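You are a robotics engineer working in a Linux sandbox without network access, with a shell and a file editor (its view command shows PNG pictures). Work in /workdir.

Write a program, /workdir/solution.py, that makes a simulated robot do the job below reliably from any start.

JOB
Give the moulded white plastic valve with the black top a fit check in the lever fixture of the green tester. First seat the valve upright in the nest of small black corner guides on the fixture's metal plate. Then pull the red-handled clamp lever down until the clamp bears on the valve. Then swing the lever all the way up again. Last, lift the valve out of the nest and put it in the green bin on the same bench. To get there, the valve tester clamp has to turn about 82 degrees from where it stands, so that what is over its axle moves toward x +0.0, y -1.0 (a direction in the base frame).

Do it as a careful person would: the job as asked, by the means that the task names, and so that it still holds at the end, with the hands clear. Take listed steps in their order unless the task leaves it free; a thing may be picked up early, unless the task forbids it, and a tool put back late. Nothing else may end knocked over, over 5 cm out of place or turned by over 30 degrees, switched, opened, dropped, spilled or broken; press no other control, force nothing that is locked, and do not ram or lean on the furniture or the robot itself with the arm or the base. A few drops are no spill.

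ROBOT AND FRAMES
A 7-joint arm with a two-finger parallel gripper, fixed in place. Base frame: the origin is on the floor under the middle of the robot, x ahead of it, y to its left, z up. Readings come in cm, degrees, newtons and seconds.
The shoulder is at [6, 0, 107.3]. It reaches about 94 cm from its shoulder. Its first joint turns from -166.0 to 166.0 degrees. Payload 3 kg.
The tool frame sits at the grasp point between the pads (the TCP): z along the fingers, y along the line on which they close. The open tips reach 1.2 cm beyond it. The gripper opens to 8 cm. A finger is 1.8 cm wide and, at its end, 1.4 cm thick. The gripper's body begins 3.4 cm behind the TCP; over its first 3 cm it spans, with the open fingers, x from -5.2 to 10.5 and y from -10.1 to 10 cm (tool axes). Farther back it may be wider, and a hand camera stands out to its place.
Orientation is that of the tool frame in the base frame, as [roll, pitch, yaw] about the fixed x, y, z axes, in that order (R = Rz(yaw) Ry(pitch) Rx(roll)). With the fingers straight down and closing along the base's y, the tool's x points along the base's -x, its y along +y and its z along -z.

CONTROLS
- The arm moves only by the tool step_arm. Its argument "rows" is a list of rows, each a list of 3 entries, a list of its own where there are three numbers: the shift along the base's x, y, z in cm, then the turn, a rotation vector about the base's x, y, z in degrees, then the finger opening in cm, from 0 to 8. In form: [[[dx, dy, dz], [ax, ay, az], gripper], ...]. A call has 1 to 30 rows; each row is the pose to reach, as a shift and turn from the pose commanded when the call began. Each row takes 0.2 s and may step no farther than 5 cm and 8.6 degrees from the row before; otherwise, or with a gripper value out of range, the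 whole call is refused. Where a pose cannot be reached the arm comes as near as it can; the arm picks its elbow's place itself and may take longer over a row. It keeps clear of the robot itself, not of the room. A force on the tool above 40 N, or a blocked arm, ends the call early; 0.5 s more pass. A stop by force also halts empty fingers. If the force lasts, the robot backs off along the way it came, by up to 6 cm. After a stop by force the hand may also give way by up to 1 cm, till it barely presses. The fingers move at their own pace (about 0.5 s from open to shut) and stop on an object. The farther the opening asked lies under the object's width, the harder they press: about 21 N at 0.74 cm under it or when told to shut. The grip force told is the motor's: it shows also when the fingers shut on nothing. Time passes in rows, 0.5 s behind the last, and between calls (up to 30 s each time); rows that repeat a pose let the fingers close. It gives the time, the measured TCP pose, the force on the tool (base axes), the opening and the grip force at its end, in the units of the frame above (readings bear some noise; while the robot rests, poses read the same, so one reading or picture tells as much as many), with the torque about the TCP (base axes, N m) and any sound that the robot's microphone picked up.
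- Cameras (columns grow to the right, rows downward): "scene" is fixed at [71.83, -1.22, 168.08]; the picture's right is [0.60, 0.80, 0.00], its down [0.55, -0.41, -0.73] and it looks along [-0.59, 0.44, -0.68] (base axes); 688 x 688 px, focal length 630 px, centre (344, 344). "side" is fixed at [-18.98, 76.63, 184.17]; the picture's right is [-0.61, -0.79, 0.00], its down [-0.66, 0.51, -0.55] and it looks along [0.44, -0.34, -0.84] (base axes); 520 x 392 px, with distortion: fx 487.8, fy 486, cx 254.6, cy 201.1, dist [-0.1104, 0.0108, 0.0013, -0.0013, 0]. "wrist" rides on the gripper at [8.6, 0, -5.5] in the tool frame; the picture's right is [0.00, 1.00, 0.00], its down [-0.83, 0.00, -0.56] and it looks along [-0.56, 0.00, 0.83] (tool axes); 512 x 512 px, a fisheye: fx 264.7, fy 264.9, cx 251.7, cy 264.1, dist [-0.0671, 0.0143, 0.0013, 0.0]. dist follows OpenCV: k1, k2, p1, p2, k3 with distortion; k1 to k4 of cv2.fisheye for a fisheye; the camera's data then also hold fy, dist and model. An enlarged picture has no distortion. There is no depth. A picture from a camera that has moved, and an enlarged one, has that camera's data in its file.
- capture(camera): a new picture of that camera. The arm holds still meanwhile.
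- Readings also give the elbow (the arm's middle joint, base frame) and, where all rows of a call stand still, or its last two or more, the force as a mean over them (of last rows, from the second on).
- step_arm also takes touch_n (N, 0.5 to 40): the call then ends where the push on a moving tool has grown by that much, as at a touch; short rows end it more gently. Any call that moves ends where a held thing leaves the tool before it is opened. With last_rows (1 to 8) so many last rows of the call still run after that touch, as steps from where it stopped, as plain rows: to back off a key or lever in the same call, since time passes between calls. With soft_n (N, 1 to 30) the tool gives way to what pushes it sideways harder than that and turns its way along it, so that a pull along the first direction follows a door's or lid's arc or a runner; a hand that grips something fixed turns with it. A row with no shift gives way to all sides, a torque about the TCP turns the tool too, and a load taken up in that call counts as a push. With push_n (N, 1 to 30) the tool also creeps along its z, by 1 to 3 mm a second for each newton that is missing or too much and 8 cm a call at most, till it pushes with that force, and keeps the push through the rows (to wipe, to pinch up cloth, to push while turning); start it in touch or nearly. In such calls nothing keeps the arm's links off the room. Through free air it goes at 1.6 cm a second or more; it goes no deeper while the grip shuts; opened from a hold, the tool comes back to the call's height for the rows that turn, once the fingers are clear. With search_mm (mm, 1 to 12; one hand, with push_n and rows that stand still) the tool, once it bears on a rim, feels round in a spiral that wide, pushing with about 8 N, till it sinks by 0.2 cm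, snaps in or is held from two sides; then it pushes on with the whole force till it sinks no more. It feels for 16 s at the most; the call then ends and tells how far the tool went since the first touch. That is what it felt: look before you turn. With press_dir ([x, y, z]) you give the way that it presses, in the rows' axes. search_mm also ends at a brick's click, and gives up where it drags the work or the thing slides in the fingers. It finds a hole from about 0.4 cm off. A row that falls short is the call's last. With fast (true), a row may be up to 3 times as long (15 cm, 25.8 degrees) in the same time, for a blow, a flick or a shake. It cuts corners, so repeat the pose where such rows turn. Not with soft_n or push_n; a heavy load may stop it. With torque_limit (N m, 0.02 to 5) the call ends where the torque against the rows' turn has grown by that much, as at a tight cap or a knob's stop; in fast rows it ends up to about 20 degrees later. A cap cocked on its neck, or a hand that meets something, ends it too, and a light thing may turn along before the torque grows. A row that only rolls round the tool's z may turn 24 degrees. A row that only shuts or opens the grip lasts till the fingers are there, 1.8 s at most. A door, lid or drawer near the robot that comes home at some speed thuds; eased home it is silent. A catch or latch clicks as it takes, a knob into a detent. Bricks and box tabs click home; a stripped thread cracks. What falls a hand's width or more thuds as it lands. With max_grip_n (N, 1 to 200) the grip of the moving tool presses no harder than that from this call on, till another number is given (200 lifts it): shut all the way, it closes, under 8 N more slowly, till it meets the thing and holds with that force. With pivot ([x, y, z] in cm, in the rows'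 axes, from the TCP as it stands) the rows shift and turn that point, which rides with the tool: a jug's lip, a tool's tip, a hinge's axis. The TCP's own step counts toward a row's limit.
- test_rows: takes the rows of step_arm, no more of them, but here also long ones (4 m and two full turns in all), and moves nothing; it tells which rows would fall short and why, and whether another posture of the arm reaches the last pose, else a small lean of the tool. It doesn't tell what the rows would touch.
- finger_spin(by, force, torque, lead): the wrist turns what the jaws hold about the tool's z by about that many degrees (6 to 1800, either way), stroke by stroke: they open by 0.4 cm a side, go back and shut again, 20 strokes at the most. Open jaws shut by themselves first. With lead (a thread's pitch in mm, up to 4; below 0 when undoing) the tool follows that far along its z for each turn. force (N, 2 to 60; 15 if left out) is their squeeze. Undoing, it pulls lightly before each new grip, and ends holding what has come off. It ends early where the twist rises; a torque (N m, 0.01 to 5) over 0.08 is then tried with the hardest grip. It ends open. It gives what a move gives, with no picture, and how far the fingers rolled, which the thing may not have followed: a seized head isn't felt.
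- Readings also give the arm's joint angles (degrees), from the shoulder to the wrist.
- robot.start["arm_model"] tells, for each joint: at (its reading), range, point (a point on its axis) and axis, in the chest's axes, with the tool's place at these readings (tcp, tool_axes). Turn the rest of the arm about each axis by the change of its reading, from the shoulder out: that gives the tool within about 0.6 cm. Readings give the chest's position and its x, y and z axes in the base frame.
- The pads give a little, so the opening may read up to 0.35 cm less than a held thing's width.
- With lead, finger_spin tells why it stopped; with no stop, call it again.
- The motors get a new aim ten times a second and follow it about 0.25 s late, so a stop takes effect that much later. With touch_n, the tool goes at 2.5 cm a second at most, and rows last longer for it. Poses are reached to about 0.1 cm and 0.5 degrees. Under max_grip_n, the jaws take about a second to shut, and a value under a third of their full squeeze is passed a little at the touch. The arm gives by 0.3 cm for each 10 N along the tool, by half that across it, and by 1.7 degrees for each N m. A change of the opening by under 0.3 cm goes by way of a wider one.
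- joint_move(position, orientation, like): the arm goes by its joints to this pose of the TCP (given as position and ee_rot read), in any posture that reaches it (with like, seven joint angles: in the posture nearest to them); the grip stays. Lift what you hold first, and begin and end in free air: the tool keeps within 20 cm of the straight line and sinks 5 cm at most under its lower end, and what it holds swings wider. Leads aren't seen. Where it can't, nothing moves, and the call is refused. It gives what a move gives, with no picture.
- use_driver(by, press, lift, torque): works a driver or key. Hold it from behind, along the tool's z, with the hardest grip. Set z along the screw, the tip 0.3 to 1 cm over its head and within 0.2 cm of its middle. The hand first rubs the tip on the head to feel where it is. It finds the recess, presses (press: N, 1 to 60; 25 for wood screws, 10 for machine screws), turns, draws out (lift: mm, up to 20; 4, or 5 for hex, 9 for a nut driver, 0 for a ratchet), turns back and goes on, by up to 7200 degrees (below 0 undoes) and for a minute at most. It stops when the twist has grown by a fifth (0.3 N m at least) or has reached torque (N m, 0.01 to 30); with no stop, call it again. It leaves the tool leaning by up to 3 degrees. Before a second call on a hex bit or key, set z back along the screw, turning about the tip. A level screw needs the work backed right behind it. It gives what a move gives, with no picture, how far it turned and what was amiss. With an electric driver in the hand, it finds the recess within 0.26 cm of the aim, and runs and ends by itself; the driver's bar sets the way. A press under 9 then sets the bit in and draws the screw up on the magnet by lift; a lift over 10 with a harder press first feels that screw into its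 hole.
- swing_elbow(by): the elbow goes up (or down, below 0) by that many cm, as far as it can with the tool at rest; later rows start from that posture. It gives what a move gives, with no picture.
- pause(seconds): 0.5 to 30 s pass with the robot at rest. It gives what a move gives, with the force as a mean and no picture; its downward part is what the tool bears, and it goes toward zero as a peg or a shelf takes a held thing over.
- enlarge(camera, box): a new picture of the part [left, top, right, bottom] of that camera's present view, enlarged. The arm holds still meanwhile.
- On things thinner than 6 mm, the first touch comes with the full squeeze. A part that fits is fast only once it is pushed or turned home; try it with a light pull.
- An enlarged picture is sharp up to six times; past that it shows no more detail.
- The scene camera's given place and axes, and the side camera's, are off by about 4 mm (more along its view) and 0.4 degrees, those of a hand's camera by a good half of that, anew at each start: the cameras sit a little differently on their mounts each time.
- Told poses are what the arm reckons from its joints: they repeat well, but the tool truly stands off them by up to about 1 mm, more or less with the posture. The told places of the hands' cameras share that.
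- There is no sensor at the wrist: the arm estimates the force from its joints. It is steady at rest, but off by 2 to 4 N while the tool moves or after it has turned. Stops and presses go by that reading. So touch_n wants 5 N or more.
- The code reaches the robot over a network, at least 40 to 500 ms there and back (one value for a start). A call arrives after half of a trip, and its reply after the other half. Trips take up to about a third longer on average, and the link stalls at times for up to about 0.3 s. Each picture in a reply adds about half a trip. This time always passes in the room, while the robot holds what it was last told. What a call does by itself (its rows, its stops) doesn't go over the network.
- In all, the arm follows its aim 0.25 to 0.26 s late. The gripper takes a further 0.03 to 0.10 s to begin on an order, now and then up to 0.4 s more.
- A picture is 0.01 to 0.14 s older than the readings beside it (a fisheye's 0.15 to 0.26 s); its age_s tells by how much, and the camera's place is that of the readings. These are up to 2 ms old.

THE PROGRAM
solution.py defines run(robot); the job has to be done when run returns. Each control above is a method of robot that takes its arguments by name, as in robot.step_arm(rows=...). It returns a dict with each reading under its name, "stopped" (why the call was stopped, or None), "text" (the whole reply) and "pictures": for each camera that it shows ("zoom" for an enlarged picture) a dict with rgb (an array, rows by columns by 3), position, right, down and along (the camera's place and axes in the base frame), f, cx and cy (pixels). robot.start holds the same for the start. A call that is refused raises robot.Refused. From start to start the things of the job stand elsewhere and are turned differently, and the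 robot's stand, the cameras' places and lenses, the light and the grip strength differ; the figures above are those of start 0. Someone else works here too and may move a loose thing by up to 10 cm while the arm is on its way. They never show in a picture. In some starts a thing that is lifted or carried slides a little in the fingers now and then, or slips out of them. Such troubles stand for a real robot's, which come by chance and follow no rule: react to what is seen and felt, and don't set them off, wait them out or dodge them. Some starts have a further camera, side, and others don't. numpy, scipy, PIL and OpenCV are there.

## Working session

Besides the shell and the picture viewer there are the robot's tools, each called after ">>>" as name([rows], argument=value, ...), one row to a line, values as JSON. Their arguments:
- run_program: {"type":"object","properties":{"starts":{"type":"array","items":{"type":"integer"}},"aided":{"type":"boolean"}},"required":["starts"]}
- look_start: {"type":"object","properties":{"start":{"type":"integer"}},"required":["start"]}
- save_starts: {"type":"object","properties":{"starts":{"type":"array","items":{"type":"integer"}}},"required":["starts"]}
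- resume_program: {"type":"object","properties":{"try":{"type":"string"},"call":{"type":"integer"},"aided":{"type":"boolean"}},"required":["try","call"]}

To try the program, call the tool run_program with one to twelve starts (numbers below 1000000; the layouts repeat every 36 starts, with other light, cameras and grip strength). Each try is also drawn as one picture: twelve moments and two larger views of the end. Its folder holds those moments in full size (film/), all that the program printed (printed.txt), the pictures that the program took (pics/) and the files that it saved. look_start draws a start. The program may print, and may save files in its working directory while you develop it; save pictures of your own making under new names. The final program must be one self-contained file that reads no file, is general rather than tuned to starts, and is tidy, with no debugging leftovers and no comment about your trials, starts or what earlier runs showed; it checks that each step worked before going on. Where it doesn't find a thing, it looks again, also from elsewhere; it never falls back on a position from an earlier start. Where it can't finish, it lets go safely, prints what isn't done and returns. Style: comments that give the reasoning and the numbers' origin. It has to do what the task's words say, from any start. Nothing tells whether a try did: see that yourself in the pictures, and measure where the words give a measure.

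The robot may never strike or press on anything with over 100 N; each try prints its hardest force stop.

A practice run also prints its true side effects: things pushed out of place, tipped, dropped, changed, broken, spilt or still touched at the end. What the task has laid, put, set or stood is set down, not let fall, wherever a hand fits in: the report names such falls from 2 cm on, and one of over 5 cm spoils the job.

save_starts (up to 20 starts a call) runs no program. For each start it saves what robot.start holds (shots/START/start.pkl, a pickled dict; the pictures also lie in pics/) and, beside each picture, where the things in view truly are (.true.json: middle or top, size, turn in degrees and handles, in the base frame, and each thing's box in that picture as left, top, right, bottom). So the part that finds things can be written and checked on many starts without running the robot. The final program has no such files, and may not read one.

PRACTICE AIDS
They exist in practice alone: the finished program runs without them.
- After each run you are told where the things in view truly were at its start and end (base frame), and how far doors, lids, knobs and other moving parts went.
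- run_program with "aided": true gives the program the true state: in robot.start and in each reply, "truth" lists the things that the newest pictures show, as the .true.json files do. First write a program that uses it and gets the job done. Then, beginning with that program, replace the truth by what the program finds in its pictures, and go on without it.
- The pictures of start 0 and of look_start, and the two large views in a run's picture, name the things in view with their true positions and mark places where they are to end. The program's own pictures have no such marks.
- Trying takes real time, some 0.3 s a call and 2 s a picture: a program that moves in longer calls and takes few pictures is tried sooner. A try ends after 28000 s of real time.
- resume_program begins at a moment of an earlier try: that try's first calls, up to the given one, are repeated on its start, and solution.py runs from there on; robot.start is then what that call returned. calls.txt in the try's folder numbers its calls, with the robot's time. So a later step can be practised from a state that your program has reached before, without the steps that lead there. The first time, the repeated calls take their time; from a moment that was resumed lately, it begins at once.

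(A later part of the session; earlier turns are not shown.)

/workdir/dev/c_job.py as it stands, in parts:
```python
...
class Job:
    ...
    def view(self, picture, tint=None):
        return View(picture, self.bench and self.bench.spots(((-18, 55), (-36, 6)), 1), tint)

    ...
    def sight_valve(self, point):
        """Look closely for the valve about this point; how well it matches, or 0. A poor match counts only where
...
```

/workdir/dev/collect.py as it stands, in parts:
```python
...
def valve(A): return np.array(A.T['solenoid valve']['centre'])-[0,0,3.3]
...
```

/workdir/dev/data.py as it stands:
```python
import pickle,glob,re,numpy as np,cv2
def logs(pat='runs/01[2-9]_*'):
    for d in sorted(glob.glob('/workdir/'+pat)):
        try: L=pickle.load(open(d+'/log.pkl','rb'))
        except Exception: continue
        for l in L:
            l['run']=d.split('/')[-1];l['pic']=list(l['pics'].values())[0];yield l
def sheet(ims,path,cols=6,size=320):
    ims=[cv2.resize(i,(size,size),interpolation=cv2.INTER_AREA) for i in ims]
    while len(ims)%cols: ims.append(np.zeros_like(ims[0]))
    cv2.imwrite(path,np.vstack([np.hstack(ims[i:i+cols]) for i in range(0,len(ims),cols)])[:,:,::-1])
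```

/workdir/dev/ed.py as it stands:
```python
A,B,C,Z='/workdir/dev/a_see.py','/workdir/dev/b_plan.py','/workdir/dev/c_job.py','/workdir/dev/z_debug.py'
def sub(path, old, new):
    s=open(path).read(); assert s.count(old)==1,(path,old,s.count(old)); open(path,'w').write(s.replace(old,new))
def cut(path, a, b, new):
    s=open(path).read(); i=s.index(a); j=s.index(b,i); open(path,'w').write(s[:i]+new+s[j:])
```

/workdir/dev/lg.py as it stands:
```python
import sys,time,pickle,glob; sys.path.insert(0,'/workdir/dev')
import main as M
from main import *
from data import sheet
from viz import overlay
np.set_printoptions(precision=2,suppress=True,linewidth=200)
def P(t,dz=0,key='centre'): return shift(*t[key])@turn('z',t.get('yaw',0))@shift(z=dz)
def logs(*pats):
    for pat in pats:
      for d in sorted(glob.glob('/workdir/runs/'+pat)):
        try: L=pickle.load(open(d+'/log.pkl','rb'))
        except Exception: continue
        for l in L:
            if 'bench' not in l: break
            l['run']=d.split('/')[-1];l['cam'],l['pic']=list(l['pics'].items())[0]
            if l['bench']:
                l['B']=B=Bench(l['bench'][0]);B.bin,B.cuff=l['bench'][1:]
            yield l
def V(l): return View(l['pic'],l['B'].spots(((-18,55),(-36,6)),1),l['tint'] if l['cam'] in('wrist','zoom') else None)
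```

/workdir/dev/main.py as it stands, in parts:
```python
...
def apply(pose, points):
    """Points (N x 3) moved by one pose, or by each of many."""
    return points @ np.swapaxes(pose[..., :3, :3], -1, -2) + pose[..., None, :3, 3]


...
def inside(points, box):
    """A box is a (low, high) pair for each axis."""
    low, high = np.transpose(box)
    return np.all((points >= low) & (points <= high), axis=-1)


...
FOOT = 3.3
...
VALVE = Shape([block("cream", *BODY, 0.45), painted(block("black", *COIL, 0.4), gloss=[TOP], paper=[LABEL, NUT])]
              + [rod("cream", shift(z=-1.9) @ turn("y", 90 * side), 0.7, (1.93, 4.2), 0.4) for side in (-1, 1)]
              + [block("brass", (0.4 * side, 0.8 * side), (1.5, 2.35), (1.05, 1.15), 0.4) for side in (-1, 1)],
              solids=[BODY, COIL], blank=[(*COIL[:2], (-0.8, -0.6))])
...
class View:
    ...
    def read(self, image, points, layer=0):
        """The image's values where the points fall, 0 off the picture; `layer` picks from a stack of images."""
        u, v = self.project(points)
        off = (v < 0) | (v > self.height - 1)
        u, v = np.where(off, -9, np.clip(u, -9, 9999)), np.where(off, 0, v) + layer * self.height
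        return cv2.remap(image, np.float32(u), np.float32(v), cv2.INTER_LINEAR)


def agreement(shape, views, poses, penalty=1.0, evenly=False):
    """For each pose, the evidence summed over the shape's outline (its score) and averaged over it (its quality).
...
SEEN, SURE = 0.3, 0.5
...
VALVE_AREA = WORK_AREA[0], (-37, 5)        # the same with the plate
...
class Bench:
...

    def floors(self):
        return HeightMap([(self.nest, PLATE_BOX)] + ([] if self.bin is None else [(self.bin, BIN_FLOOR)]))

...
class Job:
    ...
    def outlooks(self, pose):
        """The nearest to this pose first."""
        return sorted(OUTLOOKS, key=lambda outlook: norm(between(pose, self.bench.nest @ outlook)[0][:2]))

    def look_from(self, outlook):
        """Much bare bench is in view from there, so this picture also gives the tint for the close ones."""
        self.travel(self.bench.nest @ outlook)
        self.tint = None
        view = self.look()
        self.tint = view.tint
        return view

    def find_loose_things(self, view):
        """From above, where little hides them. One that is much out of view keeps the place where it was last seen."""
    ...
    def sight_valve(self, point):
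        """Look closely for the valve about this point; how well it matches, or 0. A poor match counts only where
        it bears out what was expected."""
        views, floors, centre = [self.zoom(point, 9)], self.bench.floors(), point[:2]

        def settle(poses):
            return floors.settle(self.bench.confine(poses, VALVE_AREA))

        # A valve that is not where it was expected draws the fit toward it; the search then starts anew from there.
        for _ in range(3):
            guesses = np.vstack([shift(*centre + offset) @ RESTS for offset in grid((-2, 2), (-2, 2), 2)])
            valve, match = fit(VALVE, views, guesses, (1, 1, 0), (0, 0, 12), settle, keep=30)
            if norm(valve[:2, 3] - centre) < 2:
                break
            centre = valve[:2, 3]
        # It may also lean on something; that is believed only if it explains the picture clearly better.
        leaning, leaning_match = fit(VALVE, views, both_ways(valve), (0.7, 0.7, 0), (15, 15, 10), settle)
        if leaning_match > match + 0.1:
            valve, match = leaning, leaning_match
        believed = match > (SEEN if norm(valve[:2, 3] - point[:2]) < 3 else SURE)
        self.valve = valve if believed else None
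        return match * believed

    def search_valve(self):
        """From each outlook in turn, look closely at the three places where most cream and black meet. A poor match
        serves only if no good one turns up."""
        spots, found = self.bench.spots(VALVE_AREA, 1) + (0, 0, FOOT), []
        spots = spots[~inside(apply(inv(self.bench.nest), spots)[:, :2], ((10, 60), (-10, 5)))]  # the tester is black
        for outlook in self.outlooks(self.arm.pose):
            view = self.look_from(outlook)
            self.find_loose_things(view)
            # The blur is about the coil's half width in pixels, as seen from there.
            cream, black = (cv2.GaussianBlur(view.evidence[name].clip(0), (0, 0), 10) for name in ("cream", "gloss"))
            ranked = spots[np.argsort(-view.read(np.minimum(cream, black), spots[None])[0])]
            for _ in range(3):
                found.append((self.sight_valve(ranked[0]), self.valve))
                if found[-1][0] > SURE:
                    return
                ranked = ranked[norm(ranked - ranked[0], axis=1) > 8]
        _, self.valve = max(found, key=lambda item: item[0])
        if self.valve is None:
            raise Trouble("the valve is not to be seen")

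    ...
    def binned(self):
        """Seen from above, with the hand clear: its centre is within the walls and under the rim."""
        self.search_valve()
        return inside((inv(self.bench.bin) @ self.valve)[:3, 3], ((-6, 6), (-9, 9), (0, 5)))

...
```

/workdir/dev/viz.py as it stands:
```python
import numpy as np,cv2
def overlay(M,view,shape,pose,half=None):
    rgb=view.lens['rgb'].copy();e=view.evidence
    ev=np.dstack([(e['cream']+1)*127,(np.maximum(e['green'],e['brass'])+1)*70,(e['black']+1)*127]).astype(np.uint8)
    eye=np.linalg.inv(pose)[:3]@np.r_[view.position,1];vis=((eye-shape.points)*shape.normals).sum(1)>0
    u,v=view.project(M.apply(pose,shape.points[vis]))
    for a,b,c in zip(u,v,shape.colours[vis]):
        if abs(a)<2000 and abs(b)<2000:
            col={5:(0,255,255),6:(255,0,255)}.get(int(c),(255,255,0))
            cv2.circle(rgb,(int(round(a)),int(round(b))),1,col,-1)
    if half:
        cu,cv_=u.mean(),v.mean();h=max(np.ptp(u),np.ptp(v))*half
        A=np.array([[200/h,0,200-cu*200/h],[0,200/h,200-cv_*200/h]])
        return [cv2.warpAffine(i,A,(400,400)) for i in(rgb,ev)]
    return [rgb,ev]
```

```bash
cd /workdir/dev && cat > e33.py <<'EOF'
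from lg import *
# For every logged outlook picture, take the best few false spots and the true one; how do the fits score, and how dark is their surround?
R=[]
def halo(view,valve):
    c=apply(valve,np.array([[0,0,1.1]]))[0];d=c-view.position;d/=norm(d)
    a=np.cross(d,[1,0,0]);a/=norm(a);b=np.cross(d,a)
    t=np.linspace(0,2*np.pi,36,endpoint=False)[:,None]
    return view.read(view.evidence['black'].clip(0),(c+3.6*(np.cos(t)*a+np.sin(t)*b))[None])[0].mean()
for l in logs('02[4-9]*','03*'):
    if l['tag']!='sight_valve' or 'solenoid valve' not in l['T']: continue
    t=l['T']['solenoid valve'];v=V(l)
    u=np.array([(v.width/2-v.lens['cx'])/v.lens['f'],(v.height/2-v.lens['cy'])/v.lens['f'],1])@v.axes
    aim=v.position+u*(88.3-v.position[2])/u[2];off=norm((aim-t['centre'])[:2])
    h=norm(v.position-aim)
    if off<5 and h<28 and t['tilt']<5 and np.random.rand()<.8: continue
    j=Job.__new__(Job);j.bench=l['B'];j.zoom=lambda p,r:v
    M.SEEN=M.SURE=-1
    j.sight_valve(aim if off>=5 or h>28 else np.array(t['centre']))
    if j.valve is None: continue
    q=agreement(VALVE,[v],[j.valve])[1,0];err=norm(j.valve[:3,3]-t['centre']);tilt=np.degrees(np.arccos(j.valve[2,2].clip(-1,1)))
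    R.append((l['run'],round(l['clock']),q,err,halo(v,j.valve),tilt,t['tilt'],h,*apply(inv(l['B'].nest),j.valve[None,:3,3])[0]))
pickle.dump(R,open('/tmp/r33.pkl','wb'))
T=[r for r in R if r[3]<2];Fa=[r for r in R if r[3]>=2]
print(len(T),len(Fa))
print('true q',np.percentile([r[2] for r in T],[0,2,10,50]),'halo',np.percentile([r[4] for r in T],[50,90,98,100]))
for r in sorted(T,key=lambda r:r[2]-r[4])[:14]: print('T',r[0],r[1],np.array(r[2:]))
for r in sorted(Fa,key=lambda r:-r[2])[:40]: print('F',r[0],r[1],np.array(r[2:]))
EOF
time timeout 560 python3 e33.py
```

```text
197 53
true q [0.34 0.46 0.61 0.8 ] halo [0.03 0.12 0.23 0.29]
T 031_start68 414 [  0.46   0.43   0.15   0.     0.    37.76  16.47 -23.87   1.6 ]
T 031_start68 305 [  0.46   0.29   0.14   0.     0.    37.62  16.65 -23.81   1.6 ]
T 031_start68 346 [  0.5    0.43   0.17   0.     0.    38.34  16.47 -23.88   1.6 ]
T 031_start68 285 [  0.34   0.23   0.01   0.     0.    37.63  16.69 -23.84   1.6 ]
T 031_start68 461 [  0.36   0.3    0.01   0.     0.    38.1   17.23 -24.21   1.6 ]
T 031_start68 315 [  0.42   0.22   0.02   0.     0.    37.74  16.73 -23.83   1.6 ]
T 031_start68 361 [  0.48   0.11   0.04   0.     0.    36.64  16.85 -23.87   1.6 ]
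T 031_start68 396 [  0.48   0.21   0.03   0.     0.    38.01  16.72 -23.84   1.6 ]
T 031_start68 380 [  0.48   0.39   0.03   0.     0.    36.63  16.68 -23.64   1.6 ]
T 031_start68 482 [  0.51   0.3    0.05   0.     0.    36.21  17.32 -24.13   1.6 ]
T 025_start51 113 [  0.47   0.31   0.    90.    90.    37.44  -1.82 -25.56  -0.37]
T 025_start51 98 [  0.47   0.31   0.    90.    90.    28.72  -1.82 -25.56  -0.37]
T 031_start68 336 [  0.5    0.22   0.02   0.     0.    37.74  16.72 -23.83   1.6 ]
T 027_start55 23 [  0.74   0.35   0.27   0.     0.    38.73  -2.12 -33.92   1.3 ]
F 031_start61 29 [  0.81   3.12   0.02   0.     0.    15.28  -5.32 -25.82   1.3 ]
F 031_start68 23 [  0.59  12.83   0.33  52.52   0.    37.62   4.84 -37.     2.82]
F 031_start68 69 [  0.56  12.81   0.29  53.51   0.    37.73   4.81 -37.     2.82]
F 031_start72 24 [  0.56   4.38   0.57  79.36   0.    38.39   1.94 -37.     2.59]
F 031_start68 285 [  0.53  17.72   0.29  52.24   0.    37.61   4.92 -37.     2.81]
F 024_start36 22 [  0.52   4.77   0.58  43.15   0.    38.54  -0.31 -37.     2.62]
F 031_start68 102 [  0.51  33.55   0.   120.     0.    33.93  26.34 -37.     0.94]
F 031_start68 361 [  0.51  14.15   0.33  75.03   0.    34.87  22.35 -37.     2.49]
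F 031_start68 380 [ 0.5  19.63  0.47  0.    0.   41.05 23.66 -5.56  1.3 ]
F 027_start53 39 [  0.5    3.87   0.48  54.68   0.    37.23   3.64 -37.     2.84]
F 031_start68 482 [  0.49  13.62   0.35  82.12   0.    34.81  22.55 -37.     2.33]
F 031_start68 315 [ 0.44 37.62  0.46 90.    0.   66.75 44.52  1.46 -0.37]
F 031_start68 414 [ 0.44 18.86  0.36 32.28  0.   44.88 23.54 -6.34  2.08]
F 031_start68 461 [  0.38  22.55   0.64  90.     0.    37.77  -1.15 -36.93  -0.37]
F 031_start68 396 [  0.38  22.52   0.61  90.     0.    37.67  -1.5  -36.84  -0.37]
F 024_start39 152 [  0.38  15.77   0.35 120.     0.    17.65  13.    -0.12   2.74]
F 031_start68 305 [  0.37  25.62   0.42  90.     0.    29.23  -5.09 -37.    -0.37]
F 031_start68 55 [ 0.37 30.73  0.2  26.    0.   43.2  12.6  -8.11  3.74]
F 031_start68 414 [  0.36  29.16   0.57  90.     0.    29.16  -9.14 -37.    -0.37]
F 031_start68 102 [  0.36   6.27   0.56  90.     0.    29.14  -9.93 -37.    -0.37]
F 031_start68 55 [  0.36   5.53   0.6   90.     0.    29.14  -7.79 -37.    -0.37]
F 024_start14 32 [  0.33  14.27   0.44  40.15   0.    16.62  -7.52 -37.     2.4 ]
F 031_start68 305 [ 0.32 17.75  0.21  0.    0.   45.24 20.98 -6.72  1.3 ]
F 024_start27 20 [  0.32   5.9    0.34  52.01   0.    37.32   3.38 -37.     2.78]
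F 031_start68 102 [ 0.27 37.7   0.24  0.    0.   43.9  21.15 -6.53  1.3 ]
F 031_start68 336 [ 0.26 37.52  0.34 90.    0.   66.48 44.42  1.43 -0.37]
F 031_start68 55 [ 0.26 30.72  0.3   0.    0.   37.41 12.95 -8.38  3.3 ]
F 031_start68 346 [ 0.25 15.86  0.21  0.    0.   43.75 13.29 -8.63  3.3 ]
F 031_start65 189 [ 0.24 13.98  0.5  52.3   0.   15.29 12.84 -7.33  3.08]
F 025_start51 127 [  0.21  17.28   0.48  90.    90.    41.39  10.74 -37.    -0.37]
F 031_start68 346 [ 0.2  16.24  0.25  0.    0.   38.48 12.68 -8.38  3.3 ]
F 025_start51 98 [  0.11  30.99   0.02  50.74  90.    36.92  26.56 -37.     2.78]
F 031_start68 373 [  0.1   13.58   0.01 120.     0.    19.97  20.72 -36.99   0.94]
F 031_start68 298 [  0.1   14.49   0.    90.     0.    20.69  10.84 -37.    -0.37]
F 025_start51 22 [  0.06   7.67   0.56  48.42   0.    37.06   3.09 -36.46   2.76]
F 025_start51 113 [ 0.06 41.65  0.   90.   90.   53.86 29.36  2.13 -0.37]
F 031_start68 69 [ 0.06 46.86  0.08 90.    0.   56.09 26.18  1.43 -0.37]
F 025_start51 127 [  0.04  34.63   0.     0.    90.    35.77  30.58 -37.     1.3 ]
F 031_start68 315 [ 0.03 27.09  0.07 90.    0.   56.07 26.18  1.39 -0.37]
F 031_start68 87 [  0.02  13.09   0.   120.     0.    18.38   6.09 -34.09   0.94]
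real	9m16.058s
user	8m45.327s
sys	0m46.398s
```

```bash
cd /workdir && grep -v "  arc" runs/031_start65/trace.txt | cut -c1-170 | sed -n 14,60p
```

```text
   68 valve [0.83, 0.84] [0.1 0.1 3.3] yaw -178 tilt 0 err [0.1 0.2] 2
   68 seated True
   74 lever 85.00 85.00
  104 swing True -0.35 [-2.1 -3.7 14.5] 2.18 [ 79.   9.  -2. 133.  18.  17. -29.]
  108 SHORT [ 79.   5.  -3. 130.  14.  24. -25.]  [0.  0.2 0.8]
  126 swing True 84.99 [ -1.7  -1.1 -15.1] 2.18 [ 83.  20.  -5.  91.  12.  40. -19.]
  130 lever 85.02 85.00
  135 valve [0.84, 0.85] [0.1 0.1 3.3] yaw -177 tilt 0 err [0.1 0.2] 3
  135 seated True
  145 joints [ 62.  12. -22.  93.   4.  76. -50.]
  145 loose [0.97, 0.98, 0.87, 0.87] bin [ 41.5 -22.9  -2. ] yaw 156 tilt 0 err [0.1 0.1] -0 cuff [ -3. -25.] 
  145 grasp ('side 180 lean 14 at [0.  0.  1.5]', 15, 'skew', 0) 54
  156 valve [0.82, 0.83] [0.1 0.1 3.3] yaw -178 tilt 0 err [0.1 0.2] 2
  164 pick True 3.22 [ 80.  26.  -2. 105.   8.  36. -20.] 0.00
  168 held [0.84, 0.84] fit [ 0.6 -0.1  1.3] side 180 lean 14 a true [0.5 0.  1.4] 0 tcp [  0.  -12.3   7.7]  
  173 carry False 2.23 [ 11.5 -15.3   7.4] ya [-0.3  0.4 -1.8]
  173 carry False 2.23 [ 11.5 -15.3   7.4] ya [-0.3  0.4 -1.8]
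  173 carry False 2.23 [ 11.5 -15.3   7.4] ya [-0.3  0.4 -1.8]
  180 joints [ 71. -10.  -6. 112.  -1.  78. -24.]
  180 loose [0.95, 0.95, 0.81, 0.81] bin [ 41.4 -23.   -2. ] yaw 155 tilt 0 err [0.1 0. ] -1 cuff [ -3.3 -25. ] 
  180 valve [0.85, 0.85, 0.86] [ 13.2 -16.    1.3] yaw 174 tilt 0 err [0.2 0.1] -1
  180 grasp ('side 180 lean 14 at [0.  0.  1.5]', 22, 'skew', 0) 54
  189 valve [0.06, 0.13, 0.13, 0.24] None 
  189 pick False 6.02 [ 72.   7. -11. 130.  14.  30. -34.] 0.00
  198 joints [ 72. -10.  -7. 112.  -1.  78. -25.]
  198 loose [0.95, 0.95, 0.82, 0.82] bin [ 41.5 -22.9  -2. ] yaw 155 tilt 0 err [0.2 0.2] -1 cuff [ -3.2 -25. ] 
  198 valve [0.82, 0.81] [  3.9 -17.7   1.3] yaw 175 tilt 0 err [0.1 0.1] -1
  198 grasp ('side 180 lean 14 at [0.  0.  1.5]', 14, 'skew', 0) 54
  208 valve [0.78, 0.77] [  3.9 -17.8   1.3] yaw 175 tilt 0 err [0.1 0.1] -1
  217 pick True 3.19 [ 75.   5.  -4. 140.  11.  22. -24.] 0.00
  220 held [0.86, 0.8] fit [ 1.  -0.   0.6] side 180 lean 10 a true [ 0.3 -0.   1.4] 0 tcp [ 15.6 -18.1   6.1]  
  227 held [0.87, 0.87] fit [ 0.6 -0.1  1. ] side 180 lean 15 a true [ 0.4 -0.   1.4] 0 tcp [ 27.3 -18.7   7.1]  
  234 held [0.81, 0.86] fit [0.3 0.1 1.4] side 180 lean 17 a true [ 0.3 -0.   1.3] 0 tcp [ 41.3 -23.3   6.3]  
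  240 carry True 3.19 [ 41.6 -22.8   3. ] ya [-0.3  0.8  0.7]
  247 joints [ 54.  11. -13.  92.   3.  76. -50.]
  247 loose [0.84, 0.84, 0.87, 0.87] bin [ 41.5 -22.9  -2. ] yaw 156 tilt 0 err [0.2 0.1] -0 cuff [ -3. -25.] 
  247 valve [0.79, 0.79] [ 41.8 -22.9   1.6] yaw 154 tilt 0 err [ 0.2 -0. ] -1
  247 binned True
  247 cpu 55.45
```

```bash
cd /workdir/dev && python3 - <<'EOF'
from ed import *
sub(B,'''    def floors(self):
''','''    def may_hold_valve(self, points):
        """Not in the black tester, nor at the area's very edge, where a fit ends that was drawn to things beyond."""
        places = apply(inv(self.nest), points)[:, :2]
        return inside(places, np.add(VALVE_AREA, (0.5, -0.5))) & ~inside(places, ((10, 60), (-10, 5)))

    def floors(self):
''')
sub(C,'''        believed = match > (SEEN if norm(valve[:2, 3] - point[:2]) < 3 else SURE)
''','''        believed = (match > (SEEN if norm(valve[:2, 3] - point[:2]) < 3 else SURE)
                    and self.bench.may_hold_valve(valve[None, :3, 3])[0])
''')
cut(C,'''    def search_valve(self):''','''            for _ in range(3):
                found.append''','''    def search_valve(self):
        """From each outlook in turn, look closely at the three likeliest places. A poor match serves only if no good
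        one turns up."""
        spots, found = self.bench.spots(VALVE_AREA, 1) + (0, 0, FOOT), []
        spots = spots[self.bench.may_hold_valve(spots)]
        for outlook in self.outlooks(self.arm.pose):
            view = self.look_from(outlook)
            self.find_loose_things(view)
            # Likely is where cream meets black, and, since a bright picture burns the cream out, where black stands
            # alone. From there, the coil's half width is about 10 pixels.
            cream, black, around = (cv2.GaussianBlur(view.evidence[name].clip(0), (0, 0), blur)
                                    for name, blur in (("cream", 10), ("gloss", 10), ("gloss", 24)))
            likely = np.minimum(cream, black) + 0.5 * (black - 1.5 * around)
            ranked = spots[np.argsort(-view.read(likely, spots[None])[0])]
''')
sub(C,'''        self.search_valve()
        return inside((inv(self.bench.bin)''','''        self.find_loose_things(self.look_from(self.outlooks(self.valve)[0]))
        if not self.sight_valve(self.valve[:3, 3]):
            self.search_valve()
        return inside((inv(self.bench.bin)''')
EOF
cd .. && cat build.sh && ./build.sh && awk 'length>120' dev/main.py | head; python3 -c "import ast;ast.parse(open('solution.py').read())"
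```

```text
#!/bin/bash
cd /workdir; cat dev/a_see.py dev/b_plan.py dev/c_job.py > dev/main.py
if [ "$1" = final ]; then cp dev/main.py solution.py; else cat dev/main.py dev/z_debug.py > solution.py; fi
python -c "import solution" && wc -l dev/main.py
1112 dev/main.py
```

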